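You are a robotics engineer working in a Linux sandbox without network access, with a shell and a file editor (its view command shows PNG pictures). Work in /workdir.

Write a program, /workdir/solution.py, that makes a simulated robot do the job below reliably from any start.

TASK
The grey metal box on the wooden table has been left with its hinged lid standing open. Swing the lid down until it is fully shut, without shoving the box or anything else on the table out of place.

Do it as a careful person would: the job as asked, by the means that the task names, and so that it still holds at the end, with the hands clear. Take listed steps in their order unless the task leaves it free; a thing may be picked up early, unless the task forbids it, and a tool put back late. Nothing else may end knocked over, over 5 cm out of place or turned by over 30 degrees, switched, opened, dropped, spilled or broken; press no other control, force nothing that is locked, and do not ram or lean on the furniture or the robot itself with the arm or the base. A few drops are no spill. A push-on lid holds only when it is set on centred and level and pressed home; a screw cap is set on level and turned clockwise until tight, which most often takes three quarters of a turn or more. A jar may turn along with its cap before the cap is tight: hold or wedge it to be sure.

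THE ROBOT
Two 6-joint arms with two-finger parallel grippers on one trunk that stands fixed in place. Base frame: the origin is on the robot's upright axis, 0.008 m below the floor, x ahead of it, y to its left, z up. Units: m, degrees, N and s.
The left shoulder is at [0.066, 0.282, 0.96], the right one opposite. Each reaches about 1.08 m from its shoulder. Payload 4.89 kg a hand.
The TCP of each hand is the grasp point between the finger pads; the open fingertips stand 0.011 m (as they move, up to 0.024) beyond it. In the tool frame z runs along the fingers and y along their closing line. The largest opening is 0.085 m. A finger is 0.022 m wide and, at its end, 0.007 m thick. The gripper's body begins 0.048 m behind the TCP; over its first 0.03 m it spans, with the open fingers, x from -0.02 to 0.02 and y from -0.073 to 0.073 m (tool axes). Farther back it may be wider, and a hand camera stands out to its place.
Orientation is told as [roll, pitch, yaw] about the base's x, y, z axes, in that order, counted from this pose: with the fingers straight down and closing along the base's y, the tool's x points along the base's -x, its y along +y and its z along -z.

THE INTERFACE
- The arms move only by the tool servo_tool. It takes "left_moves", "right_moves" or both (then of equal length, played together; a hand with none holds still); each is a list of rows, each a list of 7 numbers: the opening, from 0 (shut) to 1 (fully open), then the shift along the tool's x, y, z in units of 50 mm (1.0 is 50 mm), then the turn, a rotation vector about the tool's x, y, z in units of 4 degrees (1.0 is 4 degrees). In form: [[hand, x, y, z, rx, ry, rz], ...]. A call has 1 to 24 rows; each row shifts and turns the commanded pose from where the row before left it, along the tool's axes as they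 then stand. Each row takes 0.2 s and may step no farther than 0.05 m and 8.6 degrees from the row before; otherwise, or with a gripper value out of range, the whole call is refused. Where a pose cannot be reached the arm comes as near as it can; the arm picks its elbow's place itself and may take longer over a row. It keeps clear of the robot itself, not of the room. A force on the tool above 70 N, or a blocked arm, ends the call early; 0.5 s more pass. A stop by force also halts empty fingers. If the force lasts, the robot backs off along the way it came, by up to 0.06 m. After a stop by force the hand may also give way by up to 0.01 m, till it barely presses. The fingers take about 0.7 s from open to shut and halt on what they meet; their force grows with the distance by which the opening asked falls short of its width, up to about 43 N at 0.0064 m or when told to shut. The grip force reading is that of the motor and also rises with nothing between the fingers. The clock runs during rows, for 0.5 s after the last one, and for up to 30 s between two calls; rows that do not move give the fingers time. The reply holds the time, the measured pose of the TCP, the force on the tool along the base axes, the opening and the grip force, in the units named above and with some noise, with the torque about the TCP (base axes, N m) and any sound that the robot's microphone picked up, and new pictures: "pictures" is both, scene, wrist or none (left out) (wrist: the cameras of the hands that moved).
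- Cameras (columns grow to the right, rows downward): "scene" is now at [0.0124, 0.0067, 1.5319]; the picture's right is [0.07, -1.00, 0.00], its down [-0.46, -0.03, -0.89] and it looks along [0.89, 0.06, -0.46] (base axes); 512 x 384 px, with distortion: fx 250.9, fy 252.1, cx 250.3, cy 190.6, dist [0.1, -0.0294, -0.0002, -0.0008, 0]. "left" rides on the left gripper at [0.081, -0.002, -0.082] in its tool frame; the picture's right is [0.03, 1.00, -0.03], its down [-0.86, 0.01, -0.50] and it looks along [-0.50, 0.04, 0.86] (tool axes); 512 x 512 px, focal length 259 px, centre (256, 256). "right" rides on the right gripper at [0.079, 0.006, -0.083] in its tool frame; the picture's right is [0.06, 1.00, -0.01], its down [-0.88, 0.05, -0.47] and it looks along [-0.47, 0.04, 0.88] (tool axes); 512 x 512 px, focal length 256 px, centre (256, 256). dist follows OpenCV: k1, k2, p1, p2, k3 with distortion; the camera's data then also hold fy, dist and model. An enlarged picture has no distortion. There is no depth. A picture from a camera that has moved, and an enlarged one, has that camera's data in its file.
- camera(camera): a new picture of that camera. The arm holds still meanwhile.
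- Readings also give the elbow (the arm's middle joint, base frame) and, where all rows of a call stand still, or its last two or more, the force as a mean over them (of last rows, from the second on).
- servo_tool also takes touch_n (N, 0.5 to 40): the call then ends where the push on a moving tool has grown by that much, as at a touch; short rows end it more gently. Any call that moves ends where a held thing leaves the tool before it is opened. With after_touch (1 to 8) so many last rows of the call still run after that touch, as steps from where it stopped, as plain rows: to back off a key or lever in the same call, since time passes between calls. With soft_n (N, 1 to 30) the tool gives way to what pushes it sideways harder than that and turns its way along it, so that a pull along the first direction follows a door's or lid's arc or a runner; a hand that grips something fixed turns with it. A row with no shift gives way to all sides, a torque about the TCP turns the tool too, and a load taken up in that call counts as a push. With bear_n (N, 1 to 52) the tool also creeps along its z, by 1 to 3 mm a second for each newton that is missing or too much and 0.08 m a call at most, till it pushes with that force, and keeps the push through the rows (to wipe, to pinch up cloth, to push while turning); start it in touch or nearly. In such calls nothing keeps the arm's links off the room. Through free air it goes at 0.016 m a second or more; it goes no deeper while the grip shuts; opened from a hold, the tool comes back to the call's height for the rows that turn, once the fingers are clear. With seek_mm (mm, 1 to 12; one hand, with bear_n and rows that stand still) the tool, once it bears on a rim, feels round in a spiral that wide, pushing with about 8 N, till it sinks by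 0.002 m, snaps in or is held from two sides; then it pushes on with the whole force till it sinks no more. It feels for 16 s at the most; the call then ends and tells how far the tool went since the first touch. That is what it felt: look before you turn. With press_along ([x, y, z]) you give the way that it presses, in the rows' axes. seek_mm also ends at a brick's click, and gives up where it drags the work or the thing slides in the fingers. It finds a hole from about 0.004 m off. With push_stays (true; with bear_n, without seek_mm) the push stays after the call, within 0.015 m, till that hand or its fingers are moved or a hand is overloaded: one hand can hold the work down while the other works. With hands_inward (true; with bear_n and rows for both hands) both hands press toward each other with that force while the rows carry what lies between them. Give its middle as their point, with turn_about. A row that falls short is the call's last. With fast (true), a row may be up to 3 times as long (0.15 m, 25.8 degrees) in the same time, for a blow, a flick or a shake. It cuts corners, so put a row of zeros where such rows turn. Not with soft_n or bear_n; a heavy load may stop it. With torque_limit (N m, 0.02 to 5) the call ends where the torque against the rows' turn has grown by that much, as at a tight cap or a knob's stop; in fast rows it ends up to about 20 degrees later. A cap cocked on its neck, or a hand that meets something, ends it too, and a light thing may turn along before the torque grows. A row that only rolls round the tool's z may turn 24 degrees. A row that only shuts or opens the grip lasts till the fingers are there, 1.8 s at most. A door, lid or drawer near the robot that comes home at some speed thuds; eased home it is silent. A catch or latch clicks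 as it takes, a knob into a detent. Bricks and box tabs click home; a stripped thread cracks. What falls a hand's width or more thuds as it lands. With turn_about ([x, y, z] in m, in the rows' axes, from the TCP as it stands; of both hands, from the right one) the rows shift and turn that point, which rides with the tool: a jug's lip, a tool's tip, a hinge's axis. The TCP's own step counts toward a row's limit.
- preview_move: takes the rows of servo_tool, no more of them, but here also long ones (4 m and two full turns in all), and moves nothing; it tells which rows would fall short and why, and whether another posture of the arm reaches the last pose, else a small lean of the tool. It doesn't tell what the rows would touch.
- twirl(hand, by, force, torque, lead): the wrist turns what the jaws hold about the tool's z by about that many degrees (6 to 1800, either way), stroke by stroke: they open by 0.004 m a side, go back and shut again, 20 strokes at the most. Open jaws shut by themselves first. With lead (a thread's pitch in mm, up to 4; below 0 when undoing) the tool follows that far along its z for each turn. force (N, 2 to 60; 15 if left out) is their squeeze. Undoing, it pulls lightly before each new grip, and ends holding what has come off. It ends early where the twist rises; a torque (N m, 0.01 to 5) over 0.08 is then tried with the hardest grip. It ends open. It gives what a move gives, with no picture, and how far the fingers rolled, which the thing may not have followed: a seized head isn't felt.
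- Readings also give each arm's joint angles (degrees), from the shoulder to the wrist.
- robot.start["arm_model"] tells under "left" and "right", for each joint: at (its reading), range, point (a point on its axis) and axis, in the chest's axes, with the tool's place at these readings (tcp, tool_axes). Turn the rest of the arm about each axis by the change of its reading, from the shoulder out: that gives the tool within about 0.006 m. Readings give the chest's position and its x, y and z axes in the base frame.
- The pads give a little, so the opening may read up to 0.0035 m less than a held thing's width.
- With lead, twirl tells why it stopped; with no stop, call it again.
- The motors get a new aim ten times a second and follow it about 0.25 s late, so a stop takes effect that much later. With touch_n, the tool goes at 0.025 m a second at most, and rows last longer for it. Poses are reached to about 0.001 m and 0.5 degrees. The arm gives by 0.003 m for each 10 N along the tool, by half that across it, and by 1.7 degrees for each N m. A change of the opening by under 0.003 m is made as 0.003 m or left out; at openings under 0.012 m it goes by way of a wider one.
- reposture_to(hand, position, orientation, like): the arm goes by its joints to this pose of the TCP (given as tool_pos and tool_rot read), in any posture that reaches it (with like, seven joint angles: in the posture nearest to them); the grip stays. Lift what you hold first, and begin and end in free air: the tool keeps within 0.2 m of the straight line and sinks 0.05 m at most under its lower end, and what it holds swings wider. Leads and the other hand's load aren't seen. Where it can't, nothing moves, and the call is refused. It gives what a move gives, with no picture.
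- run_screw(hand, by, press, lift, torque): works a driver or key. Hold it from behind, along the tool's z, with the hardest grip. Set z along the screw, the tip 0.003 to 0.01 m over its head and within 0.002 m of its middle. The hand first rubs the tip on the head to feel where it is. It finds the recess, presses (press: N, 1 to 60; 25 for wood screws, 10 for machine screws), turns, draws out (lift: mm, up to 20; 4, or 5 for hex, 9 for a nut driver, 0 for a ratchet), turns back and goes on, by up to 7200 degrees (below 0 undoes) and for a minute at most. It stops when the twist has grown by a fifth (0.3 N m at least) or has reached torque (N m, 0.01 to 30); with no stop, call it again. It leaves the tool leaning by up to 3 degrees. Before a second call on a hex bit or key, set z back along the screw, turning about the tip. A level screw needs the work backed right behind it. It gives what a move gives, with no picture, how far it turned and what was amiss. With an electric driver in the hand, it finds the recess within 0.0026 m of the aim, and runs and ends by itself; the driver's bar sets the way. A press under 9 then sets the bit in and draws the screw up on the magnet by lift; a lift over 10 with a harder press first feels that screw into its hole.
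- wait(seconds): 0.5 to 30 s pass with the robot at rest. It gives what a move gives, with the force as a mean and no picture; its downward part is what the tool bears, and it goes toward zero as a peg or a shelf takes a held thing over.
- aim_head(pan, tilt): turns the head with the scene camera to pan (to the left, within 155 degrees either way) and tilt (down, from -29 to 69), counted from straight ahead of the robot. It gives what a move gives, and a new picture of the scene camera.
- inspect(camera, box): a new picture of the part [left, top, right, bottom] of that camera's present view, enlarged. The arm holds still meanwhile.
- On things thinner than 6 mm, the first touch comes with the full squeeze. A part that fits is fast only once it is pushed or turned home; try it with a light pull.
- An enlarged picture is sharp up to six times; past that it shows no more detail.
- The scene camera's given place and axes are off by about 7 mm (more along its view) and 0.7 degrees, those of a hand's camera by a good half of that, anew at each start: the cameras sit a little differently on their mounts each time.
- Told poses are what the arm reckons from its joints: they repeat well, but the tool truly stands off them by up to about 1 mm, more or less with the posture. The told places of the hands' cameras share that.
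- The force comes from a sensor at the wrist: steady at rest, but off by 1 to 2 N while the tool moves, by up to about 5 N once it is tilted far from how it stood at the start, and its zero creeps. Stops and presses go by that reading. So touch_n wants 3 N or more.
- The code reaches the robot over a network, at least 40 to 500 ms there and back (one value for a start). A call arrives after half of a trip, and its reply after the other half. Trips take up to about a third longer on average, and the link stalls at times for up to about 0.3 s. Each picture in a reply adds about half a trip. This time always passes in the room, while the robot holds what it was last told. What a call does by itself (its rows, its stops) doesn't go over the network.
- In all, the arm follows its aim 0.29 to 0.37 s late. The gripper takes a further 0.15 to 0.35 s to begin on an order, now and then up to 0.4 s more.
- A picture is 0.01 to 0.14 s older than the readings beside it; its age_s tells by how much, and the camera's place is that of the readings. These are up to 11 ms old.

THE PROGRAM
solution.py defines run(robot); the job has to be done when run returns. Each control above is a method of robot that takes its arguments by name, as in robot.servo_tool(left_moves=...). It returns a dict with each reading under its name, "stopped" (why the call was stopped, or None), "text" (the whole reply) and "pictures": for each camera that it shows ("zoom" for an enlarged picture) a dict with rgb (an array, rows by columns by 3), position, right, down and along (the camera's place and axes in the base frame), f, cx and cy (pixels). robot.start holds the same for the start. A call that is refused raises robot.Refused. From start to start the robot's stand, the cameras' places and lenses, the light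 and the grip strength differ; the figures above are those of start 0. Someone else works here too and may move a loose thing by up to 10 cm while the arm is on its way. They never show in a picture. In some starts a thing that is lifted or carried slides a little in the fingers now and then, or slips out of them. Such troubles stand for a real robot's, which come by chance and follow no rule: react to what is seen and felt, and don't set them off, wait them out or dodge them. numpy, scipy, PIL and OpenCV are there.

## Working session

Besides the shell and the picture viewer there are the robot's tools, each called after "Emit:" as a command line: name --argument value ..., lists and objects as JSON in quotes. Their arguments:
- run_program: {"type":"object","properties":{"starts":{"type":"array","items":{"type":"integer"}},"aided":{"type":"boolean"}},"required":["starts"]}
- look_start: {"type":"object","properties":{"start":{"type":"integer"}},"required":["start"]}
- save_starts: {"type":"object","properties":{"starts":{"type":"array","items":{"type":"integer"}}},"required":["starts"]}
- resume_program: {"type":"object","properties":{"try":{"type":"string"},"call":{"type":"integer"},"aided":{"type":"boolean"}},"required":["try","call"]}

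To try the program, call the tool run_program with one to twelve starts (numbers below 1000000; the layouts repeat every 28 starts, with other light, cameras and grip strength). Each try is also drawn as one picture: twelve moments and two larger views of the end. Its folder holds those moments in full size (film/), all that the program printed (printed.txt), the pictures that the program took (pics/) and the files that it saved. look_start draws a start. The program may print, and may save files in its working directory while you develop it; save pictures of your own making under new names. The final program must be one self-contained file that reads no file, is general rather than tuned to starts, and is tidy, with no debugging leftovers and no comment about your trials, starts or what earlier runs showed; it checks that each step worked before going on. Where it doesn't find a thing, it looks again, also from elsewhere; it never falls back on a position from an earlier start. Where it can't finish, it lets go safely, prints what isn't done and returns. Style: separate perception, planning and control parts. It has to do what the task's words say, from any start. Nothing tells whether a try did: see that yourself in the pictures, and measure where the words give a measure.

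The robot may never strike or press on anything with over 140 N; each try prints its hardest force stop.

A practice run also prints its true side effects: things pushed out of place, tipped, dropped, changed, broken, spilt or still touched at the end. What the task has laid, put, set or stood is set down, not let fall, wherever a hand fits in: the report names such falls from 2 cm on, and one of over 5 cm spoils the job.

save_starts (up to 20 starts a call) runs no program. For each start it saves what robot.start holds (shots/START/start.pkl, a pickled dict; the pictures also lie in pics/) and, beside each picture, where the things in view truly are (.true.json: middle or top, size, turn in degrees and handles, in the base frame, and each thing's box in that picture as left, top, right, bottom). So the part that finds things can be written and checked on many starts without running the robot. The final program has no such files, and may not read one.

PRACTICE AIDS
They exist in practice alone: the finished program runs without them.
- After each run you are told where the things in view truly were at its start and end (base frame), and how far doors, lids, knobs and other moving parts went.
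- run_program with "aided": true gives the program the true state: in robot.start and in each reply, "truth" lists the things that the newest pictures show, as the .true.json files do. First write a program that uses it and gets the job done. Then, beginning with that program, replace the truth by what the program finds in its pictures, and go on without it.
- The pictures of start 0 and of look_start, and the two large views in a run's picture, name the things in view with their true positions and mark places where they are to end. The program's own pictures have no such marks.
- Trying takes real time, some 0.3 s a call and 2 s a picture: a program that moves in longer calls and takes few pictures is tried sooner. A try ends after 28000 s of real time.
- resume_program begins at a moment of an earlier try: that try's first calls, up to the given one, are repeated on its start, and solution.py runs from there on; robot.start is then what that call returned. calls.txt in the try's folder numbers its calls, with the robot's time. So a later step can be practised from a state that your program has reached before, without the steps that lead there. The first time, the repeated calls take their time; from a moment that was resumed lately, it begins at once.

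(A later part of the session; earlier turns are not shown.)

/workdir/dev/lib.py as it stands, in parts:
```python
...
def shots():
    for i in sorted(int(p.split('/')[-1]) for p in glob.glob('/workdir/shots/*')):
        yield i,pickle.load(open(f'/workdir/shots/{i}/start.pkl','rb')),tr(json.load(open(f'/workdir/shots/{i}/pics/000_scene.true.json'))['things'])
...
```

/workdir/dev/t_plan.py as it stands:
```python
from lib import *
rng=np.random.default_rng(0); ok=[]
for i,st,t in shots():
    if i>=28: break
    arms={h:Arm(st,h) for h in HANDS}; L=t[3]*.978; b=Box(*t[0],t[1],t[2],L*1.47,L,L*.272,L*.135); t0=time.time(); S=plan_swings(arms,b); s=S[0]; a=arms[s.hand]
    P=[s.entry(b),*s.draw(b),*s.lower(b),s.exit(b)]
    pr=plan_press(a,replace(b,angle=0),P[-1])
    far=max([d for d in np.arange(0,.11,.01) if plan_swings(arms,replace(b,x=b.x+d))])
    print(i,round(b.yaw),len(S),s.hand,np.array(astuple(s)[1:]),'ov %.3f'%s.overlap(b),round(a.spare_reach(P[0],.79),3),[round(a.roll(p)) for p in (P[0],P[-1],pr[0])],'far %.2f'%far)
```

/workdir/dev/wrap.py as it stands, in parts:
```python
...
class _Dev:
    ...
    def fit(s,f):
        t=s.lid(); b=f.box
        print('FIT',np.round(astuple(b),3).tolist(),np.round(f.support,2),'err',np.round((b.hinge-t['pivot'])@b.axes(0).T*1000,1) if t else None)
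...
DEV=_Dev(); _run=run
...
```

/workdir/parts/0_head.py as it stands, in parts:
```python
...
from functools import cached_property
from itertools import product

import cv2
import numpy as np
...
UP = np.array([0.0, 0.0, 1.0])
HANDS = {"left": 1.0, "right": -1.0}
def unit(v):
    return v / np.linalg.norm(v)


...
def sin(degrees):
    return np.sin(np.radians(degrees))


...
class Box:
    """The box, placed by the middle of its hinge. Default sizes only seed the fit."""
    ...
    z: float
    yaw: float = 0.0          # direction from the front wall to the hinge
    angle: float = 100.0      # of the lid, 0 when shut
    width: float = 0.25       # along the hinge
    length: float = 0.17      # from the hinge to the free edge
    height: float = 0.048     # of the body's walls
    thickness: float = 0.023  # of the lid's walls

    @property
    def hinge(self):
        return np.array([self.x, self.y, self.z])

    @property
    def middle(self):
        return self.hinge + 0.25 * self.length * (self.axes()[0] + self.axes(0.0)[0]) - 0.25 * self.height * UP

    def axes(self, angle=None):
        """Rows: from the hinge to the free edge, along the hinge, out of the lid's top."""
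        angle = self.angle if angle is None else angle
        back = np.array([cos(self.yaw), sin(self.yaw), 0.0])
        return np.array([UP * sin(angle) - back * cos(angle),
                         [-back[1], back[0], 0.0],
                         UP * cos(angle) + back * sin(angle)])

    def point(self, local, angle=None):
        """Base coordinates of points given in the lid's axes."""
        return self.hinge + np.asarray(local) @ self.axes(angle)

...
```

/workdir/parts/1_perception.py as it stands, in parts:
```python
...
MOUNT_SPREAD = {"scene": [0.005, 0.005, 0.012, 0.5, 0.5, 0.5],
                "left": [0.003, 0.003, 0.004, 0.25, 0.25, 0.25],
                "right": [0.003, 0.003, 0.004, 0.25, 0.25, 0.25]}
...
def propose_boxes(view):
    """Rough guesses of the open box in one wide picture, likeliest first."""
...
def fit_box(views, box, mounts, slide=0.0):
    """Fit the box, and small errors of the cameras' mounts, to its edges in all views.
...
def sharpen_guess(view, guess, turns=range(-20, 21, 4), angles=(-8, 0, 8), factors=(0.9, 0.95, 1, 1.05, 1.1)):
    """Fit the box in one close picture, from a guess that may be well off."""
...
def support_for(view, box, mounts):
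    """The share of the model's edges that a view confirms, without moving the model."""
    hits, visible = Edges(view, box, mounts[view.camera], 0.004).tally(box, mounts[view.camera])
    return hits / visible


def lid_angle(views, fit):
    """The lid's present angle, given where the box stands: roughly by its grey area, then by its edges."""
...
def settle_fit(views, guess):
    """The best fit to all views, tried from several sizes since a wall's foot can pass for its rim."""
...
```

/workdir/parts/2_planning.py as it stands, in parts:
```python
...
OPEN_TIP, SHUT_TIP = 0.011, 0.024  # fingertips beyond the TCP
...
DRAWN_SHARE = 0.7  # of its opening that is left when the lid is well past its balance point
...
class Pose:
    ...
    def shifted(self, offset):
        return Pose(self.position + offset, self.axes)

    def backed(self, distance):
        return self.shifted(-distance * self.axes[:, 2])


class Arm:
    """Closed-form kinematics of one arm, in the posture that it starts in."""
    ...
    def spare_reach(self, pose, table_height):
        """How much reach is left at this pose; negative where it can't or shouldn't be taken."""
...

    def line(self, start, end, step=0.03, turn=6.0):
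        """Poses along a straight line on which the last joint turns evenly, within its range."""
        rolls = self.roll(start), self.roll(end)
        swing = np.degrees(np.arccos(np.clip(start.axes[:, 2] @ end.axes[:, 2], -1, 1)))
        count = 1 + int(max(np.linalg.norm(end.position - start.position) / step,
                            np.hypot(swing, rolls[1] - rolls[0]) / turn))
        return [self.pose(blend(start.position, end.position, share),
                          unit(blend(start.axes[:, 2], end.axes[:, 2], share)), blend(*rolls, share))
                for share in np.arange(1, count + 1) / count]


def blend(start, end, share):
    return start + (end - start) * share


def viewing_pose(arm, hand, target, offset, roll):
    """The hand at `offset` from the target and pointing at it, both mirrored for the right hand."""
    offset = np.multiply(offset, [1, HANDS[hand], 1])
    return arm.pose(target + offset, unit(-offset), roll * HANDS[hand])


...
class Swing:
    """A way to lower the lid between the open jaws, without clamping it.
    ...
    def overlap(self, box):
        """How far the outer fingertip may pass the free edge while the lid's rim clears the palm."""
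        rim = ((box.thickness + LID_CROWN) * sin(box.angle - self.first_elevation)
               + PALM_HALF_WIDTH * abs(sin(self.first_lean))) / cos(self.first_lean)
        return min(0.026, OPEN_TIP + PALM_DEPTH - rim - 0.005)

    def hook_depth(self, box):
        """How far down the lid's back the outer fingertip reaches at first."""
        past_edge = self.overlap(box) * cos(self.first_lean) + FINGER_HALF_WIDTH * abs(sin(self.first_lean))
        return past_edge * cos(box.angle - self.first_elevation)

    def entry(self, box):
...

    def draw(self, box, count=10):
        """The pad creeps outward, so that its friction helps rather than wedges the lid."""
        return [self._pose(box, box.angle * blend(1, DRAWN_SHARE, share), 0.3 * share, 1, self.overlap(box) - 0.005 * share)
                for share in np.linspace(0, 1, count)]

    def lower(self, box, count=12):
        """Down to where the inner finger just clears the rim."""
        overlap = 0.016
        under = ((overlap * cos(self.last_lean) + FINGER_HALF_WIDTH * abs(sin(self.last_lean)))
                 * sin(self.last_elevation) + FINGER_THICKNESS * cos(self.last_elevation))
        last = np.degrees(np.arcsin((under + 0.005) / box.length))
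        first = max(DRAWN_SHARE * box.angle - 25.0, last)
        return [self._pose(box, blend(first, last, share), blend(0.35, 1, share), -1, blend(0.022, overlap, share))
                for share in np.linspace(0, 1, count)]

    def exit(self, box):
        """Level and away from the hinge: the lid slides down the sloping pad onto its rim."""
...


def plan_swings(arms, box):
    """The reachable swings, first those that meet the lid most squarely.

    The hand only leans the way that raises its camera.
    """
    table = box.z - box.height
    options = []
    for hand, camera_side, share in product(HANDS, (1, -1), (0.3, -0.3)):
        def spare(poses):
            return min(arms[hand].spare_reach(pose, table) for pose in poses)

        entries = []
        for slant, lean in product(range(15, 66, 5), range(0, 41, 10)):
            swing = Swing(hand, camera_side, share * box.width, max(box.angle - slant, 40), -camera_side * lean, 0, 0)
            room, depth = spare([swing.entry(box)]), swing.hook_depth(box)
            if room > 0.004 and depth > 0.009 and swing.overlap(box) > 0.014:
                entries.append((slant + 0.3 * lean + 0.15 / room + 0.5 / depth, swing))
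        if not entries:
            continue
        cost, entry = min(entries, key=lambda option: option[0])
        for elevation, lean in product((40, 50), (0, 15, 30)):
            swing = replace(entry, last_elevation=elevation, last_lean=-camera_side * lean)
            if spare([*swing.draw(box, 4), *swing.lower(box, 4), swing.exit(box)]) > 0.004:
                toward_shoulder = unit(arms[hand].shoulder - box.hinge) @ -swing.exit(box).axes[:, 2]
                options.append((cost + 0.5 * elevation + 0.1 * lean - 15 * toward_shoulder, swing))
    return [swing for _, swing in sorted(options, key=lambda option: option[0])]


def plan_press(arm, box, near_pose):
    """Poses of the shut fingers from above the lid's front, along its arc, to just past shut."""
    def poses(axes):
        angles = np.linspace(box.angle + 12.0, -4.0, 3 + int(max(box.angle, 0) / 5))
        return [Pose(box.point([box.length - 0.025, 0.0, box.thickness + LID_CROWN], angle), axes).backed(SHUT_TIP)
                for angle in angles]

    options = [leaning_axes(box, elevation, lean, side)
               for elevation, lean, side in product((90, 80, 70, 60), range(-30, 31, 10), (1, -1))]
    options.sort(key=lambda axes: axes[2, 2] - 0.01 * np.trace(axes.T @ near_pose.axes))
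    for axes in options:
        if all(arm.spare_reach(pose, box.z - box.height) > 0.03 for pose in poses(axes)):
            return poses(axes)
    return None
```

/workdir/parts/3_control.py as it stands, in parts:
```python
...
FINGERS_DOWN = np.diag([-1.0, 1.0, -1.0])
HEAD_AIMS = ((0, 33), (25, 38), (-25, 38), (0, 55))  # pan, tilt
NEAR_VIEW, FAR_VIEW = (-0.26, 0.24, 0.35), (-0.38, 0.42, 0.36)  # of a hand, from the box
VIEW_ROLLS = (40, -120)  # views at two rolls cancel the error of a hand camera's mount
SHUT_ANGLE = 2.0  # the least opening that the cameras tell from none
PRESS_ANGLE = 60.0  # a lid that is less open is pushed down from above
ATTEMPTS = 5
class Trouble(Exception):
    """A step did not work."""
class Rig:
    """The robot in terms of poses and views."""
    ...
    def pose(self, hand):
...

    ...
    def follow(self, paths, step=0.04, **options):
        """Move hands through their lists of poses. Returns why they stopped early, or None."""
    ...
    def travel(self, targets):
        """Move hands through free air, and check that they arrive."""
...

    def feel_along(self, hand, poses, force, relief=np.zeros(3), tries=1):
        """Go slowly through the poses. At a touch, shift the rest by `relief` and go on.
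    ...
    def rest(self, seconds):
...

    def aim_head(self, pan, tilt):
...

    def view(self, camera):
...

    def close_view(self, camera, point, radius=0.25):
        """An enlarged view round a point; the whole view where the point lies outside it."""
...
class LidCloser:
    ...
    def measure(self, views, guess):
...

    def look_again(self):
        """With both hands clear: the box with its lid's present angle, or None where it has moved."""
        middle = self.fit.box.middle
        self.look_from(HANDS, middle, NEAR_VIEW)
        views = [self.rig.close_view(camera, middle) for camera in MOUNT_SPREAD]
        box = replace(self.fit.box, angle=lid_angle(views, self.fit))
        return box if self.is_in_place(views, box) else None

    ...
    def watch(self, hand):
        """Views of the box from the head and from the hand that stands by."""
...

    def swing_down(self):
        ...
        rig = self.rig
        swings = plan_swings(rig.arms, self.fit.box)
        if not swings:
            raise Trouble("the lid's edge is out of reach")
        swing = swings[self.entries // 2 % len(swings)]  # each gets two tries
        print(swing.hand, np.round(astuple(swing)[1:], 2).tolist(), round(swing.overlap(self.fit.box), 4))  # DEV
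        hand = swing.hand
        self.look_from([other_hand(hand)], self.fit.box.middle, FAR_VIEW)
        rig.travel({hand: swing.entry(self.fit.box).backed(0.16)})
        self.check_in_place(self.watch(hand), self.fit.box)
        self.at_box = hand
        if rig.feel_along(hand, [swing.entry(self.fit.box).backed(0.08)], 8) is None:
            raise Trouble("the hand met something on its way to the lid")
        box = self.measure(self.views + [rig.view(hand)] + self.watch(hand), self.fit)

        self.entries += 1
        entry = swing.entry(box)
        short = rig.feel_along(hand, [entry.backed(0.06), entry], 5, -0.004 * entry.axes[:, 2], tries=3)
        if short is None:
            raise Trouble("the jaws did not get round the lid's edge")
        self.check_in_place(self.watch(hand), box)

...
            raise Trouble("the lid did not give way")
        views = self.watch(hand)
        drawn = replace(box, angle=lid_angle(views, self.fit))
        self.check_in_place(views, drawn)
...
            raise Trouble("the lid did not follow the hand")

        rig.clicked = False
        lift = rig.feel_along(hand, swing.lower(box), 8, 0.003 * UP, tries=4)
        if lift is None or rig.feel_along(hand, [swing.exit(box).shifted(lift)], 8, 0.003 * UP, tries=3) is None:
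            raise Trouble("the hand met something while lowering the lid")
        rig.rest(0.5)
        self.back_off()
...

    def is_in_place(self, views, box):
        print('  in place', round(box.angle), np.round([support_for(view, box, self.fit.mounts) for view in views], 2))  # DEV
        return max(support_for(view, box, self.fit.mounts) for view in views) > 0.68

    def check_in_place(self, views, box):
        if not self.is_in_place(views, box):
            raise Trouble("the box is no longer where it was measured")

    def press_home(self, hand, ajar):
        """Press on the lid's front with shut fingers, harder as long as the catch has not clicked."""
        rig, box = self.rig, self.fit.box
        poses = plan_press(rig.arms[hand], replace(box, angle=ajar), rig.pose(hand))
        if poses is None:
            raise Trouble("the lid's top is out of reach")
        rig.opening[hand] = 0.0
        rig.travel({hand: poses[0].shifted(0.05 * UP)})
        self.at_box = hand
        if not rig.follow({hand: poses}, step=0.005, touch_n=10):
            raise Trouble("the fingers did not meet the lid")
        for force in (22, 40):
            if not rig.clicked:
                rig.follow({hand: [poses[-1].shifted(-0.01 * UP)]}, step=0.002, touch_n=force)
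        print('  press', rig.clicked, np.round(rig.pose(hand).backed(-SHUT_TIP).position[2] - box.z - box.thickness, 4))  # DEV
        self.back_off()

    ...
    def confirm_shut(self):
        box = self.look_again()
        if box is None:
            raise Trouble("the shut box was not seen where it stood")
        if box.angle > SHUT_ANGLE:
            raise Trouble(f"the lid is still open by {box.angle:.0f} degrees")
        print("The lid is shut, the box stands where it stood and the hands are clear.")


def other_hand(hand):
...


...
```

```bash
cd /workdir/dev && cat > t_a.py <<'E'
from lib import *
for i,st,t in shots():
    if i>=28: break
    arms={h:Arm(st,h) for h in HANDS}; L=t[3]*.978; b=Box(*t[0],t[1],t[2],L*1.47,L,L*.272,L*.135); s=plan_swings(arms,b)[0]
    print(i,np.array([arms[s.hand].spare_reach(s.entry(b).backed(d),.79) for d in (0,.04,.06,.08,.16)]))
E
python t_a.py; grep -n servo ../runs/013_start30/calls.txt | sed -n '14,26p'
cd ..; cat > solution.py <<'E'
def run(robot):
    print({k:v for k,v in robot.start.items() if k in('left_tool_pos','left_wrist_force','stopped','clock')})
E
```

```text
0 [0.034 0.045 0.049 0.053 0.064]
1 [ 0.033  0.024  0.019  0.014 -0.013]
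2 [0.034 0.036 0.037 0.037 0.031]
3 [0.045 0.043 0.041 0.038 0.023]
4 [ 0.069  0.053  0.044  0.035 -0.005]
5 [ 0.051  0.035  0.026  0.017 -0.023]
6 [0.027 0.029 0.028 0.028 0.019]
7 [0.053 0.045 0.041 0.036 0.01 ]
8 [0.042 0.034 0.03  0.025 0.001]
9 [ 0.022  0.019  0.016  0.014 -0.003]
10 [0.019 0.023 0.024 0.024 0.021]
11 [0.045 0.044 0.043 0.042 0.031]
12 [0.024 0.029 0.031 0.032 0.03 ]
13 [0.026 0.025 0.023 0.021 0.008]
14 [0.017 0.028 0.032 0.037 0.048]
15 [0.016 0.019 0.019 0.019 0.014]
16 [0.023 0.029 0.031 0.033 0.034]
17 [0.038 0.032 0.028 0.024 0.003]
18 [0.022 0.031 0.035 0.038 0.047]
19 [0.021 0.033 0.038 0.043 0.057]
20 [0.05  0.056 0.058 0.059 0.06 ]
21 [0.028 0.034 0.037 0.039 0.041]
22 [0.024 0.025 0.024 0.023 0.014]
23 [0.037 0.04  0.04  0.04  0.036]
24 [0.03  0.039 0.042 0.045 0.052]
25 [0.014 0.032 0.041 0.049 0.076]
26 [ 0.032  0.023  0.018  0.013 -0.014]
27 [ 0.031  0.017  0.01   0.002 -0.035]
59:59 81.8 s servo_tool
64:64 87.6 s servo_tool
70:70 97.3 s servo_tool
75:75 104.0 s servo_tool
80:80 111.8 s servo_tool
81:81 113.0 s servo_tool
82:82 115.3 s servo_tool
84:84 119.7 s servo_tool
85:85 122.7 s servo_tool
86:86 127.2 s servo_tool
87:87 130.2 s servo_tool
88:88 133.9 s servo_tool
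95:95 139.9 s servo_tool
```

Emit:
resume_program --try "013_start30" --call 86 --aided true

```text
start 30: the program ran to its end; ended at 127 s after 0 calls; force stops 0; side effects: cash box lid is still touched; picture: runs/014_start30/film.png
truly, at the start (base frame, m): cash box lid middle [0.983, 0.073, 0.923], turned to 105.0 degrees (shut 0.0, open 105.0)
truly, at the end (base frame, m): cash box lid middle [0.86, 0.036, 0.867], turned to -0.0 degrees (shut 0.0, open 105.0); cash box middle [0.862, 0.037, 0.818], turned -73.0 degrees; potato middle [1.006, 0.23, 0.822], turned -126.0 degrees; potato middle [0.908, 0.313, 0.83], turned 167.0 degrees; wrapping paper middle [1.014, -0.255, 0.793], its own corners [[0.855, -0.148, 0.793], [0.875, -0.387, 0.793], [1.174, -0.362, 0.793], [1.154, -0.123, 0.793]], 100% lying open; potato middle [0.809, 0.392, 0.831], turned 60.0 degrees; potato middle [1.064, 0.304, 0.831], turned 56.0 degrees; potato middle [0.967, 0.385, 0.828], turned 61.0 degrees; potato crate middle [0.965, 0.385, 0.838], turned -39.0 degrees
truly, parts that move: cash box lid turns from 0 (shut) to 105 (open) degrees: 105 at the start, -0 to 105 on the way, -0 at the end
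{'stopped': None, 'clock': 127.2, 'left_tool_pos': [0.807, 0.02, 0.8964], 'left_wrist_force': [0.7, 1.0, 8.5]}
```

```bash
cd /workdir && python - <<'E'
def sub(path,old,new):
    s=open(path).read(); assert s.count(old)==1,(path,old,s.count(old)); open(path,'w').write(s.replace(old,new))
P='parts/2_planning.py'
sub(P,'''    def line(self, start''','''    def within_reach(self, pose, table_height, spare=0.015):
        """A pose in free air, drawn level toward the shoulder by what the reach lacks."""
        toward = unit((self.shoulder - pose.position) * [1, 1, 0])
        options = [pose.shifted(shift * toward) for shift in np.arange(0.0, 0.12, 0.005)]
        return next((option for option in options if self.spare_reach(option, table_height) > spare), pose)

    def line(self, start''')
sub(P,'''    def lower(self, box, count=12):
        """Down to where the inner finger just clears the rim."""''','''    def lower(self, box, count=16):
        """In ever shorter steps, down to where the inner finger just clears the rim."""''')
sub(P,'''blend(0.022, overlap, share))
                for share in np.linspace(0, 1, count)]''','''blend(0.022, overlap, share))
                for share in sin(np.linspace(0, 90, count))]''')
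sub(P,'''    def draw(self, box''','''    def stand_off(self, arm, box, distance):
        return arm.within_reach(self.entry(box).backed(distance), box.foot)

    def enter(self, box):
        """Along the fingers and over the free edge, slowly at the end."""
        return [self.entry(box).backed(distance) for distance in (0.045, 0.012, 0.009, 0.006, 0.004, 0.002, 0.0)]

    def draw(self, box''')
sub(P,'''    table = box.z - box.height
''','')
sub(P,'spare_reach(pose, table) for','spare_reach(pose, box.foot) for')
sub(P,'spare_reach(pose, box.z - box.height)','spare_reach(pose, box.foot)')
sub(P,'spare([swing.entry(box)]), swing','spare([swing.entry(box), swing.enter(box)[0]]), swing')
sub(P,'np.linspace(box.angle + 12.0, -4.0,','np.linspace(box.angle + 12.0, -10.0,')
sub(P,'to just past shut','to past shut')
sub('parts/0_head.py','''    @property
    def middle''','''    @property
    def foot(self):
        """The height of the table."""
        return self.z - self.height

    @property
    def middle''')
P='parts/3_control.py'
sub(P,'swing.entry(self.fit.box).backed(0.16)','swing.stand_off(rig.arms[hand], self.fit.box, 0.16)')
sub(P,'swing.entry(self.fit.box).backed(0.08)','swing.stand_off(rig.arms[hand], self.fit.box, 0.08)')
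sub(P,'''        box = self.measure(self.views + [rig.view(hand)] + self.watch(hand), self.fit)
''','''        views = self.watch(hand)
        self.check_in_place(views, self.fit.box, 0.8)
        box = self.measure(self.views + views + [rig.view(hand)], self.fit)
''')
sub(P,'self.check_in_place(self.watch(hand), self.fit.box)','self.check_in_place(self.watch(hand), self.fit.box, 0.8)')
sub(P,'self.check_in_place(self.watch(hand), box)','self.check_in_place(self.watch(hand), box, 0.75)')
sub(P,'self.check_in_place(views, drawn)','self.check_in_place(views, drawn, 0.6)')
sub(P,'''        entry = swing.entry(box)
        short = rig.feel_along(hand, [entry.backed(0.06), entry], 5, -0.004 * entry.axes[:, 2], tries=3)
''','''        short = rig.feel_along(hand, swing.enter(box), 5, -0.004 * swing.entry(box).axes[:, 2], tries=3)
''')
sub(P,'self.is_in_place(views, box) else','self.is_in_place(views, box, 0.65) else')
sub(P,'''    def is_in_place(self, views, box):
''','''    def is_in_place(self, views, box, share):
        """Whether a view still confirms that share of the edges that the measurement rests on."""
''')
sub(P,'> 0.68','> share * self.fit.support.mean()')
sub(P,'''    def check_in_place(self, views, box):
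        if not self.is_in_place(views, box):''','''    def check_in_place(self, views, box, share):
        if not self.is_in_place(views, box, share):''')
sub(P,'step=0.005, touch_n=10','step=0.004, touch_n=10')
sub(P,'[poses[-1].shifted(-0.01 * UP)]','[poses[-1].shifted(-0.015 * UP)]')
sub(P,'if box.angle > SHUT_ANGLE:','if box.angle > (LATCHED_ANGLE if self.rig.clicked else SHUT_ANGLE):')
sub(P,'''PRESS_ANGLE =''','''LATCHED_ANGLE = 8.0  # a smaller reading does not outweigh the click of the catch
PRESS_ANGLE =''')
E
sed -n '/^class LidCloser/,$p' parts/3_control.py; cd dev; python t_plan.py
```

```text
class LidCloser:
    """The steps of the job, each with its check."""

    def __init__(self, rig):
        self.rig = rig
        self.fit = None      # the latest measurement of the box
        self.views = []      # the pictures that it rests on
        self.at_box = None   # the hand that is at the box, if any
        self.entries = 0     # how often the jaws have gone for the lid's edge

    def attempt(self):
        box = self.look_again() if self.fit else None
        if box is None or box.angle > PRESS_ANGLE:
            box = self.survey(box or self.find())
        if box.angle > PRESS_ANGLE:
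            hand = self.swing_down()
            self.press_home(hand, 0.0 if self.rig.clicked else 30.0)
        else:
            self.press_home(self.nearer_hand(), box.angle)
        self.confirm_shut()

    def look_from(self, hands, target, offset, roll=VIEW_ROLLS[-1]):
        self.rig.travel({hand: viewing_pose(self.rig.arms[hand], hand, target, offset, roll) for hand in hands})

    def find(self):
        """Find the box with the head camera; failing that, with the hands out of its way."""
        for hands_aside, aims in ((False, HEAD_AIMS[:1]), (True, HEAD_AIMS)):
            if hands_aside:
                self.rig.travel({hand: Pose(arm.shoulder + [0.42, 0.05 * HANDS[hand], 0.3], FINGERS_DOWN)
                                 for hand, arm in self.rig.arms.items()})
            for pan, tilt in aims:
                box = self.recognise(propose_boxes(self.rig.aim_head(pan, tilt)))
                if box:
                    return box
        raise Trouble("the box was not found")

    def recognise(self, guesses):
        """The first of the guesses that an enlarged picture bears out, or None."""
        while guesses:
            place = guesses[0].middle
            view = self.rig.close_view("scene", place, 0.3)
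            here = [guess for guess in guesses if np.linalg.norm(guess.middle - place) < 0.25]
            fit = max((sharpen_guess(view, guess) for guess in here[:4]), key=lambda fit: fit.evidence)
            if fit.support[0] > 0.75:
                return fit.box
            guesses = [guess for guess in guesses if guess not in here]
        return None

    def survey(self, box):
        """Measure the box from the head and from both hands."""
        views = []
        for roll in VIEW_ROLLS:
            self.look_from(HANDS, box.middle, NEAR_VIEW, roll)
            views += [self.rig.close_view(camera, box.middle) for camera in MOUNT_SPREAD]
        return self.measure(views, fit_box(views[-3:], box, {}, slide=0.06))

    def measure(self, views, guess):
        fit = settle_fit(views, guess)
        DEV.fit(fit)
        if fit.support.min() < 0.6 or fit.support.mean() < 0.75:
            raise Trouble("the pictures do not agree on where the box is")
        self.fit, self.views = fit, views
        return fit.box

    def look_again(self):
        """With both hands clear: the box with its lid's present angle, or None where it has moved."""
        middle = self.fit.box.middle
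        self.look_from(HANDS, middle, NEAR_VIEW)
        views = [self.rig.close_view(camera, middle) for camera in MOUNT_SPREAD]
        box = replace(self.fit.box, angle=lid_angle(views, self.fit))
        return box if self.is_in_place(views, box, 0.65) else None

    def nearer_hand(self):
        hand = "left" if self.fit.box.middle[1] > 0 else "right"
        self.look_from([other_hand(hand)], self.fit.box.middle, FAR_VIEW)
        return hand

    def watch(self, hand):
        """Views of the box from the head and from the hand that stands by."""
        return [self.rig.close_view(camera, self.fit.box.middle) for camera in ("scene", other_hand(hand))]

    def swing_down(self):
        """Lower the lid between the jaws and let it onto its rim. Returns the hand used."""
        rig = self.rig
        swings = plan_swings(rig.arms, self.fit.box)
        if not swings:
            raise Trouble("the lid's edge is out of reach")
        swing = swings[self.entries // 2 % len(swings)]  # each gets two tries
        print(swing.hand, np.round(astuple(swing)[1:], 2).tolist(), round(swing.overlap(self.fit.box), 4))  # DEV
        hand = swing.hand
        self.look_from([other_hand(hand)], self.fit.box.middle, FAR_VIEW)
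        rig.travel({hand: swing.stand_off(rig.arms[hand], self.fit.box, 0.16)})
        self.check_in_place(self.watch(hand), self.fit.box, 0.8)
        self.at_box = hand
        if rig.feel_along(hand, [swing.stand_off(rig.arms[hand], self.fit.box, 0.08)], 8) is None:
            raise Trouble("the hand met something on its way to the lid")
        views = self.watch(hand)
        self.check_in_place(views, self.fit.box, 0.8)
        box = self.measure(self.views + views + [rig.view(hand)], self.fit)

        self.entries += 1
        short = rig.feel_along(hand, swing.enter(box), 5, -0.004 * swing.entry(box).axes[:, 2], tries=3)
        if short is None:
            raise Trouble("the jaws did not get round the lid's edge")
        self.check_in_place(self.watch(hand), box, 0.75)

        if rig.feel_along(hand, [pose.shifted(short) for pose in swing.draw(box)], 8, 0.002 * UP, tries=6) is None:
            raise Trouble("the lid did not give way")
        views = self.watch(hand)
        drawn = replace(box, angle=lid_angle(views, self.fit))
        self.check_in_place(views, drawn, 0.6)
        if drawn.angle > DRAWN_SHARE * box.angle + 10:
            raise Trouble("the lid did not follow the hand")

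        rig.clicked = False
        lift = rig.feel_along(hand, swing.lower(box), 8, 0.003 * UP, tries=4)
        if lift is None or rig.feel_along(hand, [swing.exit(box).shifted(lift)], 8, 0.003 * UP, tries=3) is None:
            raise Trouble("the hand met something while lowering the lid")
        rig.rest(0.5)
        self.back_off()
        return hand

    def is_in_place(self, views, box, share):
        """Whether a view still confirms that share of the edges that the measurement rests on."""
        print('  in place', round(box.angle), np.round([support_for(view, box, self.fit.mounts) for view in views], 2))  # DEV
        return max(support_for(view, box, self.fit.mounts) for view in views) > share * self.fit.support.mean()

    def check_in_place(self, views, box, share):
        if not self.is_in_place(views, box, share):
            raise Trouble("the box is no longer where it was measured")

    def press_home(self, hand, ajar):
        """Press on the lid's front with shut fingers, harder as long as the catch has not clicked."""
        rig, box = self.rig, self.fit.box
        poses = plan_press(rig.arms[hand], replace(box, angle=ajar), rig.pose(hand))
        if poses is None:
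            raise Trouble("the lid's top is out of reach")
        rig.opening[hand] = 0.0
        rig.travel({hand: poses[0].shifted(0.05 * UP)})
        self.at_box = hand
        if not rig.follow({hand: poses}, step=0.004, touch_n=10):
            raise Trouble("the fingers did not meet the lid")
        for force in (22, 40):
            if not rig.clicked:
                rig.follow({hand: [poses[-1].shifted(-0.015 * UP)]}, step=0.002, touch_n=force)
        print('  press', rig.clicked, np.round(rig.pose(hand).backed(-SHUT_TIP).position[2] - box.z - box.thickness, 4))  # DEV
        self.back_off()

    def back_off(self):
        """Take the hand that is at the box back along its fingers, then up."""
        hand, self.at_box = self.at_box, None
        if hand:
            clear = self.rig.pose(hand).backed(0.05)
            self.rig.follow({hand: [clear, clear.shifted(0.06 * UP)]}, step=0.012)
        self.rig.opening = dict.fromkeys(HANDS, 1.0)

    def confirm_shut(self):
        box = self.look_again()
        if box is None:
            raise Trouble("the shut box was not seen where it stood")
        if box.angle > (LATCHED_ANGLE if self.rig.clicked else SHUT_ANGLE):
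            raise Trouble(f"the lid is still open by {box.angle:.0f} degrees")
        print("The lid is shut, the box stands where it stood and the hands are clear.")


def other_hand(hand):
    return "right" if hand == "left" else "left"


def run(robot):
    closer = LidCloser(Rig(robot))
    for _ in range(ATTEMPTS):
        try:
            closer.attempt()
            return
        except (Trouble, robot.Refused) as trouble:
            print(f"Backing off: {trouble}.")
            with suppress(robot.Refused):
                closer.back_off()
    print("Not done: the lid could not be shut, or not be seen to be shut.")
0 -29 31 right [  1.     -0.071  90.    -40.     40.    -15.   ] ov 0.026 0.034 [134, 132, 143] far 0.08
1 45 16 left [-1.     0.075 90.    20.    40.    15.   ] ov 0.026 0.068 [-137, -141, -154] far 0.10
2 17 28 left [-1.     0.073 90.    40.    40.    15.   ] ov 0.026 0.034 [-112, -113, -125] far 0.10
3 33 38 left [-1.    0.07 90.   20.   40.   15.  ] ov 0.026 0.045 [-132, -134, -147] far 0.10
4 -66 13 right [-1.   -0.08 90.    0.   40.    0.  ] ov 0.026 0.069 [-17, 18, -3] far 0.10
5 -61 19 right [  1.     -0.078  90.    -10.     40.    -30.   ] ov 0.026 0.093 [158, 156, -8] far 0.10
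6 11 39 left [-1.     0.078 90.    40.    40.    15.   ] ov 0.026 0.027 [-110, -112, -125] far 0.10
7 55 21 left [-1.     0.072 90.    10.    40.    30.   ] ov 0.026 0.053 [-153, -148, -166] far 0.10
8 56 19 left [-1.     0.073 90.    20.    40.    30.   ] ov 0.026 0.081 [-155, -150, 13] far 0.10
9 12 22 left [-1.     0.072 90.    40.    40.     0.   ] ov 0.026 0.022 [-97, -107, -113] far 0.10
10 5 33 right [  1.     -0.075  70.    -10.     40.      0.   ] ov 0.026 0.019 [92, 95, 101] far 0.09
11 29 16 left [-1.     0.079 90.    30.    40.    15.   ] ov 0.026 0.045 [-121, -124, -136] far 0.10
12 14 28 left [-1.     0.075 85.    40.    40.    15.   ] ov 0.024 0.024 [-110, -112, -124] far 0.09
13 18 16 left [-1.     0.077 90.    40.    40.    15.   ] ov 0.026 0.026 [-105, -108, -120] far 0.10
14 -12 23 right [  1.     -0.079  70.    -30.     40.    -15.   ] ov 0.022 0.017 [108, 111, 124] far 0.06
15 9 27 left [-1.    0.07 85.   40.   40.   15.  ] ov 0.024 0.016 [-103, -106, -117] far 0.10
16 20 34 left [-1.     0.076 90.    40.    40.    15.   ] ov 0.026 0.023 [-123, -123, -133] far 0.08
17 20 37 left [-1.    0.07 90.   20.   40.   15.  ] ov 0.026 0.038 [-113, -115, -126] far 0.10
18 -7 16 right [  1.     -0.075  65.    -20.     40.      0.   ] ov 0.026 0.022 [97, 102, 109] far 0.07
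19 -5 33 left [-1.     0.071 60.    10.    40.     0.   ] ov 0.026 0.021 [-93, -96, -102] far 0.06
20 38 25 left [-1.     0.074 90.    30.    40.    15.   ] ov 0.026 0.05 [-140, -142, -151] far 0.10
21 -29 11 right [  1.     -0.079  90.    -40.     40.    -15.   ] ov 0.026 0.028 [126, 126, 137] far 0.08
22 23 34 left [-1.     0.081 90.    30.    40.    15.   ] ov 0.026 0.024 [-123, -125, -139] far 0.10
23 -23 38 right [  1.    -0.07  90.   -30.    40.   -15.  ] ov 0.026 0.037 [126, 126, 140] far 0.10
24 27 11 left [-1.     0.072 90.    40.    40.    15.   ] ov 0.026 0.03 [-128, -126, -138] far 0.09
25 13 17 left [-1.     0.079 60.    30.    40.    15.   ] ov 0.017 0.014 [-111, -114, -126] far 0.02
26 -46 24 right [  1.     -0.078  90.    -20.     40.    -15.   ] ov 0.026 0.07 [143, 150, 157] far 0.10
27 -59 26 right [-1.   -0.07 90.    0.   40.    0.  ] ov 0.026 0.031 [-18, 13, -7] far 0.10
```

```bash
cd /workdir && python - <<'E'
def sub(path,old,new):
    s=open(path).read(); assert s.count(old)==1,(path,old,s.count(old)); open(path,'w').write(s.replace(old,new))
P='parts/2_planning.py'
s=open(P).read(); a=s.index('def plan_swings'); b=s.index('def plan_press')
s=s[:a]+'''def best_swing(arm, box, hand, camera_side, place):
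    """The cheapest reachable swing at this place, with its cost; None where there is none.

    Meeting the lid squarely, with reach to spare, is cheap. The hand only leans the way that raises its camera.
    """
    def spare(poses):
        return min(arm.spare_reach(pose, box.foot) for pose in poses)

    entries = {}
    for slant, lean in product(range(15, 66, 5), range(0, 41, 10)):
        swing = Swing(hand, camera_side, place, max(box.angle - slant, 40), -camera_side * lean, 0, 0)
        room, depth = spare([swing.entry(box), swing.enter(box)[0]]), swing.hook_depth(box)
        if room > 0.004 and depth > 0.009 and swing.overlap(box) > 0.014:
            entries[swing] = slant + 0.3 * lean + 0.15 / room + 0.5 / depth
    if not entries:
        return None
    entry, swings = min(entries, key=entries.get), {}
    for elevation, lean in product((40, 50), (0, 15, 30)):
        swing = replace(entry, last_elevation=elevation, last_lean=-camera_side * lean)
        if spare([*swing.draw(box, 4), *swing.lower(box, 4), swing.exit(box)]) > 0.004:
            toward_shoulder = unit(arm.shoulder - box.hinge) @ -swing.exit(box).axes[:, 2]
            swings[swing] = entries[entry] + 0.5 * elevation + 0.1 * lean - 15 * toward_shoulder
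    return min(swings.items(), key=itemgetter(1), default=None)


def plan_swings(arms, box):
    """The reachable swings, best first. They keep clear of the handle in the lid's middle."""
    options = [best_swing(arms[hand], box, hand, camera_side, share * box.width)
               for hand, camera_side, share in product(HANDS, (1, -1), (0.3, -0.3))]
    return [swing for swing, _ in sorted(filter(None, options), key=itemgetter(1))]


'''+s[b:]
open(P,'w').write(s)
sub('parts/0_head.py','from itertools import product\n','from itertools import product\nfrom operator import itemgetter\n')

P='parts/3_control.py'
s=open(P).read(); a=s.index('class LidCloser')
s=s[:a]+'''def other_hand(hand):
    return "right" if hand == "left" else "left"


class Lookout:
    """Takes the pictures that find, measure and keep track of the box."""

    def __init__(self, rig):
        self.rig = rig
        self.fit = None  # the latest measurement of the box
        self.views = []  # the pictures that it rests on

    @property
    def box(self):
        return self.fit.box

    def look_from(self, hands, target, offset, roll=VIEW_ROLLS[-1]):
        self.rig.travel({hand: viewing_pose(self.rig.arms[hand], hand, target, offset, roll) for hand in hands})

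    def find(self):
        """Find the box with the head camera; failing that, with the hands out of its way."""
        for hands_aside, aims in ((False, HEAD_AIMS[:1]), (True, HEAD_AIMS)):
            if hands_aside:
                self.rig.travel({hand: Pose(arm.shoulder + [0.42, 0.05 * HANDS[hand], 0.3], FINGERS_DOWN)
                                 for hand, arm in self.rig.arms.items()})
            for pan, tilt in aims:
                box = self.recognise(propose_boxes(self.rig.aim_head(pan, tilt)))
                if box:
                    return box
        raise Trouble("the box was not found")

    def recognise(self, guesses):
        """The first of the guesses that an enlarged picture bears out, or None."""
        while guesses:
            place = guesses[0].middle
            view = self.rig.close_view("scene", place, 0.3)
            here = [guess for guess in guesses if np.linalg.norm(guess.middle - place) < 0.25]
            fit = max((sharpen_guess(view, guess) for guess in here[:4]), key=lambda fit: fit.evidence)
            print('  recognise', np.round(astuple(fit.box), 3).tolist(), fit.support)  # DEV
            if fit.support[0] > 0.75:
                return fit.box
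            guesses = [guess for guess in guesses if guess not in here]
        return None

    def survey(self, box):
        """Measure the box from the head and from both hands."""
        views = []
        for roll in VIEW_ROLLS:
            self.look_from(HANDS, box.middle, NEAR_VIEW, roll)
            views += [self.rig.close_view(camera, box.middle) for camera in MOUNT_SPREAD]
        return self.measure(views, fit_box(views[-3:], box, {}, slide=0.06))

    def measure(self, views, guess):
        fit = settle_fit(views, guess)
        DEV.fit(fit)  # DEV
        if fit.support.min() < 0.6 or fit.support.mean() < 0.75:
            raise Trouble("the pictures do not agree on where the box is")
        self.fit, self.views = fit, views
        return fit.box

    def add_views(self, views):
        self.measure(self.views + views, self.fit)

    def make_way_for(self, hand):
        """Send the other hand to where it can watch."""
        self.look_from([other_hand(hand)], self.box.middle, FAR_VIEW)

    def watch(self, hand):
        """Views of the box from the head and from the hand that stands by."""
        return [self.rig.close_view(camera, self.box.middle) for camera in ("scene", other_hand(hand))]

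    def is_in_place(self, views, angle, share):
        """Whether a view confirms that share of the edges that the measurement did."""
        box = replace(self.box, angle=angle)
        print('  in place', round(angle), np.round([support_for(view, box, self.fit.mounts) for view in views], 2))  # DEV
        return max(support_for(view, box, self.fit.mounts) for view in views) > share * self.fit.support.mean()

    def check_unmoved(self, hand):
        """Check that box and lid still stand as measured. Returns the views."""
        views = self.watch(hand)
        if not self.is_in_place(views, self.box.angle, 0.78):
            raise Trouble("the box is no longer where it was measured")
        return views

    def read_lid(self, views):
        """The box with its lid's present angle, or None where the box has moved."""
        angle = lid_angle(views, self.fit)
        return replace(self.box, angle=angle) if self.is_in_place(views, angle, 0.63) else None

    def look_again(self):
        """Read the lid with both hands clear of it."""
        self.look_from(HANDS, self.box.middle, NEAR_VIEW)
        return self.read_lid([self.rig.close_view(camera, self.box.middle) for camera in MOUNT_SPREAD])


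class LidCloser:
    """The steps of the job, each with its check."""

    def __init__(self, rig):
        self.rig = rig
        self.lookout = Lookout(rig)
        self.at_box = None  # the hand that is at the box, if any
        self.swings_begun = 0

    def attempt(self):
        lookout = self.lookout
        box = lookout.look_again() if lookout.fit else None
        if box is None or box.angle > PRESS_ANGLE:
            box = lookout.survey(box or lookout.find())
        if box.angle > PRESS_ANGLE:
            swing = self.choose_swing()
            self.approach(swing)
            self.draw_over(swing)
            self.lower(swing)
            self.press_home(swing.hand, ajar=0.0 if self.rig.clicked else 30.0)
        else:
            hand = "left" if box.middle[1] > 0 else "right"
            lookout.make_way_for(hand)
            self.press_home(hand, ajar=box.angle)
        self.confirm_shut()

    def choose_swing(self):
        """The best swing; after two tries, the next best."""
        swings = plan_swings(self.rig.arms, self.lookout.box)
        if not swings:
            raise Trouble("the lid's edge is out of reach")
        swing = swings[self.swings_begun // 2 % len(swings)]
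        print(len(swings), swing.hand, np.round(astuple(swing)[1:], 2).tolist())  # DEV
        self.swings_begun += 1
        return swing

    def approach(self, swing):
        """Bring the open jaws near the lid's edge, and measure once more from there."""
        rig, lookout, hand = self.rig, self.lookout, swing.hand
        lookout.make_way_for(hand)
        rig.travel({hand: swing.stand_off(rig.arms[hand], lookout.box, 0.16)})
        lookout.check_unmoved(hand)
        self.at_box = hand
        if rig.feel_along(hand, [swing.stand_off(rig.arms[hand], lookout.box, 0.08)], 8) is None:
            raise Trouble("the hand met something on its way to the lid")
        lookout.add_views(lookout.check_unmoved(hand) + [rig.view(hand)])

    def draw_over(self, swing):
        """Put the jaws round the free edge and draw the lid past its balance point."""
        rig, lookout, hand, box = self.rig, self.lookout, swing.hand, self.lookout.box
        rig.clicked = False
        short = rig.feel_along(hand, swing.enter(box), 5, -0.004 * swing.entry(box).axes[:, 2], tries=3)
        if short is None:
            raise Trouble("the jaws did not get round the lid's edge")
        lookout.check_unmoved(hand)
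        if rig.feel_along(hand, [pose.shifted(short) for pose in swing.draw(box)], 8, 0.002 * UP, tries=6) is None:
            raise Trouble("the lid did not give way")
        drawn = lookout.read_lid(lookout.watch(hand))
        if drawn is None:
            raise Trouble("the box was not seen in its place after the pull")
        if drawn.angle > DRAWN_SHARE * box.angle + 10:
            raise Trouble("the lid did not follow the hand")

    def lower(self, swing):
        """Carry the lid down on the inner finger and let it onto its rim."""
        rig, hand, box = self.rig, swing.hand, self.lookout.box
        lift = rig.feel_along(hand, swing.lower(box), 8, 0.003 * UP, tries=4)
        if lift is None or rig.feel_along(hand, [swing.exit(box).shifted(lift)], 8, 0.003 * UP, tries=3) is None:
            raise Trouble("the hand met something while lowering the lid")
        rig.rest(0.5)
        self.back_off()

    def press_home(self, hand, ajar):
        """Press on the lid's front with shut fingers, harder as long as the catch has not clicked."""
        rig = self.rig
        poses = plan_press(rig.arms[hand], replace(self.lookout.box, angle=ajar), rig.pose(hand))
        if poses is None:
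            raise Trouble("the lid's top is out of reach")
        rig.opening[hand] = 0.0
        rig.travel({hand: poses[0].shifted(0.05 * UP)})
        self.at_box = hand
        if not rig.follow({hand: poses}, step=0.004, touch_n=10):
            raise Trouble("the fingers did not meet the lid")
        for force in (22, 40):
            if not rig.clicked:
                rig.follow({hand: [poses[-1].shifted(-0.015 * UP)]}, step=0.002, touch_n=force)
        print('  press', rig.clicked, np.round(rig.pose(hand).backed(-SHUT_TIP).position[2] - self.lookout.box.z - self.lookout.box.thickness, 4))  # DEV
        self.back_off()

    def back_off(self):
        """Take the hand that is at the box back along its fingers, then up."""
        hand, self.at_box = self.at_box, None
        if hand:
            clear = self.rig.pose(hand).backed(0.05)
            self.rig.follow({hand: [clear, clear.shifted(0.06 * UP)]}, step=0.012)
        self.rig.opening = dict.fromkeys(HANDS, 1.0)

    def confirm_shut(self):
        box = self.lookout.look_again()
        if box is None:
            raise Trouble("the shut box was not seen where it stood")
        if box.angle > (LATCHED_ANGLE if self.rig.clicked else SHUT_ANGLE):
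            raise Trouble(f"the lid is still open by {box.angle:.0f} degrees")


def run(robot):
    closer = LidCloser(Rig(robot))
    for _ in range(ATTEMPTS):
        try:
            closer.attempt()
        except (Trouble, robot.Refused) as trouble:
            print(f"Backing off: {trouble}.")
            with suppress(robot.Refused):
                closer.back_off()
        else:
            print("The lid is shut, the box stands where it stood and the hands are clear.")
            return
    print("Not done: the lid could not be shut, or not be seen to be shut.")
'''
open(P,'w').write(s)
E
cat > dev/alt.py <<'E'

_i=LidCloser.__init__
def _init(s,rig): _i(s,rig); s.swings_begun=2
LidCloser.__init__=_init
_rec=Lookout.recognise; _n=[0]
def _r(s,g):
    _n[0]+=1
    return None if _n[0]<=1+int(s.rig.robot.start['pictures']['scene']['rgb'].sum())%4 else _rec(s,g)
Lookout.recognise=_r
_c=Rig._call
def _deaf(s,*a,**k):
    r=_c(s,*a,**k)
    if int(s.robot.start['pictures']['left']['rgb'].sum())%2: s.clicked=False
    return r
Rig._call=_deaf
E
cat parts/*.py dev/wrap.py dev/alt.py > solution.py; python -c "import solution"; cd dev; cat > t_a.py <<'E'
from lib import *
for i,st,t in shots():
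    if i>=28: break
    arms={h:Arm(st,h) for h in HANDS}; L=t[3]*.978; b=Box(*t[0],t[1],t[2],L*1.47,L,L*.272,L*.135); t0=time.time()
    print(i,round(b.yaw),[(s.hand[0],*np.round(astuple(s)[1:],2).tolist()) for s in plan_swings(arms,b)[:3]],round(time.time()-t0,1))
E
python t_a.py
```

```text
0 -29 [('r', 1.0, -0.07, 90.0, -40.0, 40.0, -15.0), ('l', 1.0, -0.07, 55.0, 0.0, 40.0, 0.0), ('l', -1.0, -0.07, 55.0, 0.0, 40.0, 0.0)] 0.3
1 45 [('l', -1.0, 0.07, 90.0, 20.0, 40.0, 15.0), ('l', 1.0, 0.07, 75.0, 0.0, 40.0, 0.0), ('l', -1.0, -0.07, 85.0, 40.0, 40.0, 15.0)] 0.3
2 17 [('l', -1.0, 0.07, 90.0, 40.0, 40.0, 15.0), ('l', 1.0, 0.07, 70.0, 0.0, 40.0, 0.0), ('l', -1.0, -0.07, 70.0, 40.0, 40.0, 15.0)] 0.3
3 33 [('l', -1.0, 0.07, 90.0, 20.0, 40.0, 15.0), ('l', 1.0, 0.07, 70.0, 0.0, 40.0, 0.0), ('l', -1.0, -0.07, 80.0, 40.0, 40.0, 15.0)] 0.3
4 -66 [('r', -1.0, -0.08, 90.0, 0.0, 40.0, 0.0), ('l', 1.0, -0.08, 65.0, -20.0, 40.0, -15.0), ('l', -1.0, -0.08, 55.0, 0.0, 40.0, 0.0)] 0.3
5 -61 [('r', 1.0, -0.08, 90.0, -10.0, 40.0, -30.0), ('r', -1.0, -0.08, 90.0, 0.0, 40.0, 0.0), ('r', 1.0, 0.08, 90.0, -30.0, 40.0, -30.0)] 0.3
6 11 [('l', -1.0, 0.08, 90.0, 40.0, 40.0, 15.0), ('l', 1.0, 0.08, 70.0, 0.0, 40.0, 0.0), ('r', 1.0, -0.08, 65.0, -10.0, 40.0, 0.0)] 0.3
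7 55 [('l', -1.0, 0.07, 90.0, 10.0, 40.0, 30.0), ('l', -1.0, -0.07, 90.0, 40.0, 40.0, 30.0), ('l', 1.0, 0.07, 80.0, 0.0, 40.0, 0.0)] 0.3
8 56 [('l', -1.0, 0.07, 90.0, 20.0, 40.0, 30.0), ('l', -1.0, -0.07, 90.0, 40.0, 40.0, 30.0), ('l', 1.0, 0.07, 70.0, 0.0, 40.0, 0.0)] 0.3
9 12 [('l', -1.0, 0.07, 90.0, 40.0, 40.0, 0.0), ('l', 1.0, 0.07, 75.0, 0.0, 40.0, 0.0), ('l', -1.0, -0.07, 70.0, 30.0, 40.0, 0.0)] 0.3
10 5 [('r', 1.0, -0.08, 70.0, -10.0, 40.0, 0.0), ('r', -1.0, -0.08, 65.0, 0.0, 40.0, 0.0), ('l', -1.0, 0.08, 70.0, 30.0, 40.0, 15.0)] 0.3
11 29 [('l', -1.0, 0.08, 90.0, 30.0, 40.0, 15.0), ('l', 1.0, 0.08, 70.0, 0.0, 40.0, 0.0), ('l', -1.0, -0.08, 60.0, 30.0, 40.0, 15.0)] 0.3
12 14 [('l', -1.0, 0.07, 85.0, 40.0, 40.0, 15.0), ('l', 1.0, 0.07, 65.0, 0.0, 40.0, 0.0), ('r', 1.0, -0.07, 50.0, -10.0, 40.0, 0.0)] 0.3
13 18 [('l', -1.0, 0.08, 90.0, 40.0, 40.0, 15.0), ('l', 1.0, 0.08, 70.0, 0.0, 40.0, 0.0), ('l', -1.0, -0.08, 65.0, 30.0, 40.0, 15.0)] 0.3
14 -12 [('r', 1.0, -0.08, 70.0, -30.0, 40.0, -15.0), ('r', -1.0, -0.08, 50.0, 0.0, 40.0, 0.0), ('l', -1.0, 0.08, 40.0, 10.0, 40.0, 0.0)] 0.3
15 9 [('l', -1.0, 0.07, 85.0, 40.0, 40.0, 15.0), ('l', 1.0, 0.07, 65.0, 0.0, 40.0, 0.0), ('r', 1.0, -0.07, 50.0, -10.0, 40.0, 0.0)] 0.3
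16 20 [('l', -1.0, 0.08, 90.0, 40.0, 40.0, 15.0), ('l', 1.0, 0.08, 55.0, 0.0, 40.0, 0.0), ('r', 1.0, -0.08, 55.0, 0.0, 40.0, 0.0)] 0.3
17 20 [('l', -1.0, 0.07, 90.0, 20.0, 40.0, 15.0), ('l', 1.0, 0.07, 80.0, 0.0, 40.0, 0.0), ('l', -1.0, -0.07, 85.0, 40.0, 40.0, 15.0)] 0.3
18 -7 [('r', 1.0, -0.08, 65.0, -20.0, 40.0, 0.0), ('r', -1.0, -0.08, 60.0, 0.0, 40.0, 0.0), ('r', 1.0, 0.08, 45.0, -20.0, 40.0, 0.0)] 0.3
19 -5 [('l', -1.0, 0.07, 60.0, 10.0, 40.0, 0.0), ('l', 1.0, 0.07, 60.0, 0.0, 40.0, 0.0), ('r', 1.0, -0.07, 60.0, -20.0, 40.0, -15.0)] 0.3
20 38 [('l', -1.0, 0.07, 90.0, 30.0, 40.0, 15.0), ('l', 1.0, 0.07, 55.0, 0.0, 40.0, 0.0), ('r', 1.0, 0.07, 50.0, 0.0, 40.0, 0.0)] 0.3
21 -29 [('r', 1.0, -0.08, 90.0, -40.0, 40.0, -15.0), ('r', -1.0, -0.08, 55.0, 0.0, 40.0, 0.0)] 0.3
22 23 [('l', -1.0, 0.08, 90.0, 30.0, 40.0, 15.0), ('l', 1.0, 0.08, 65.0, 0.0, 40.0, 0.0), ('r', 1.0, -0.08, 50.0, 0.0, 40.0, 0.0)] 0.3
23 -23 [('r', 1.0, -0.07, 90.0, -30.0, 40.0, -15.0), ('r', -1.0, -0.07, 65.0, 0.0, 40.0, 0.0), ('l', 1.0, 0.07, 60.0, 0.0, 40.0, 0.0)] 0.3
24 27 [('l', -1.0, 0.07, 90.0, 40.0, 40.0, 15.0), ('l', 1.0, 0.07, 55.0, 0.0, 40.0, 0.0)] 0.3
25 13 [('l', -1.0, 0.08, 60.0, 30.0, 40.0, 15.0), ('r', 1.0, -0.08, 45.0, -10.0, 40.0, 0.0), ('r', -1.0, -0.08, 45.0, 0.0, 40.0, 0.0)] 0.3
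26 -46 [('r', 1.0, -0.08, 90.0, -20.0, 40.0, -15.0), ('r', -1.0, -0.08, 75.0, 0.0, 40.0, 0.0), ('r', 1.0, 0.08, 80.0, -40.0, 40.0, -30.0)] 0.3
27 -59 [('r', -1.0, -0.07, 90.0, 0.0, 40.0, 0.0), ('r', 1.0, 0.07, 90.0, -40.0, 40.0, -30.0), ('l', 1.0, -0.07, 90.0, -40.0, 40.0, -15.0)] 0.3
```

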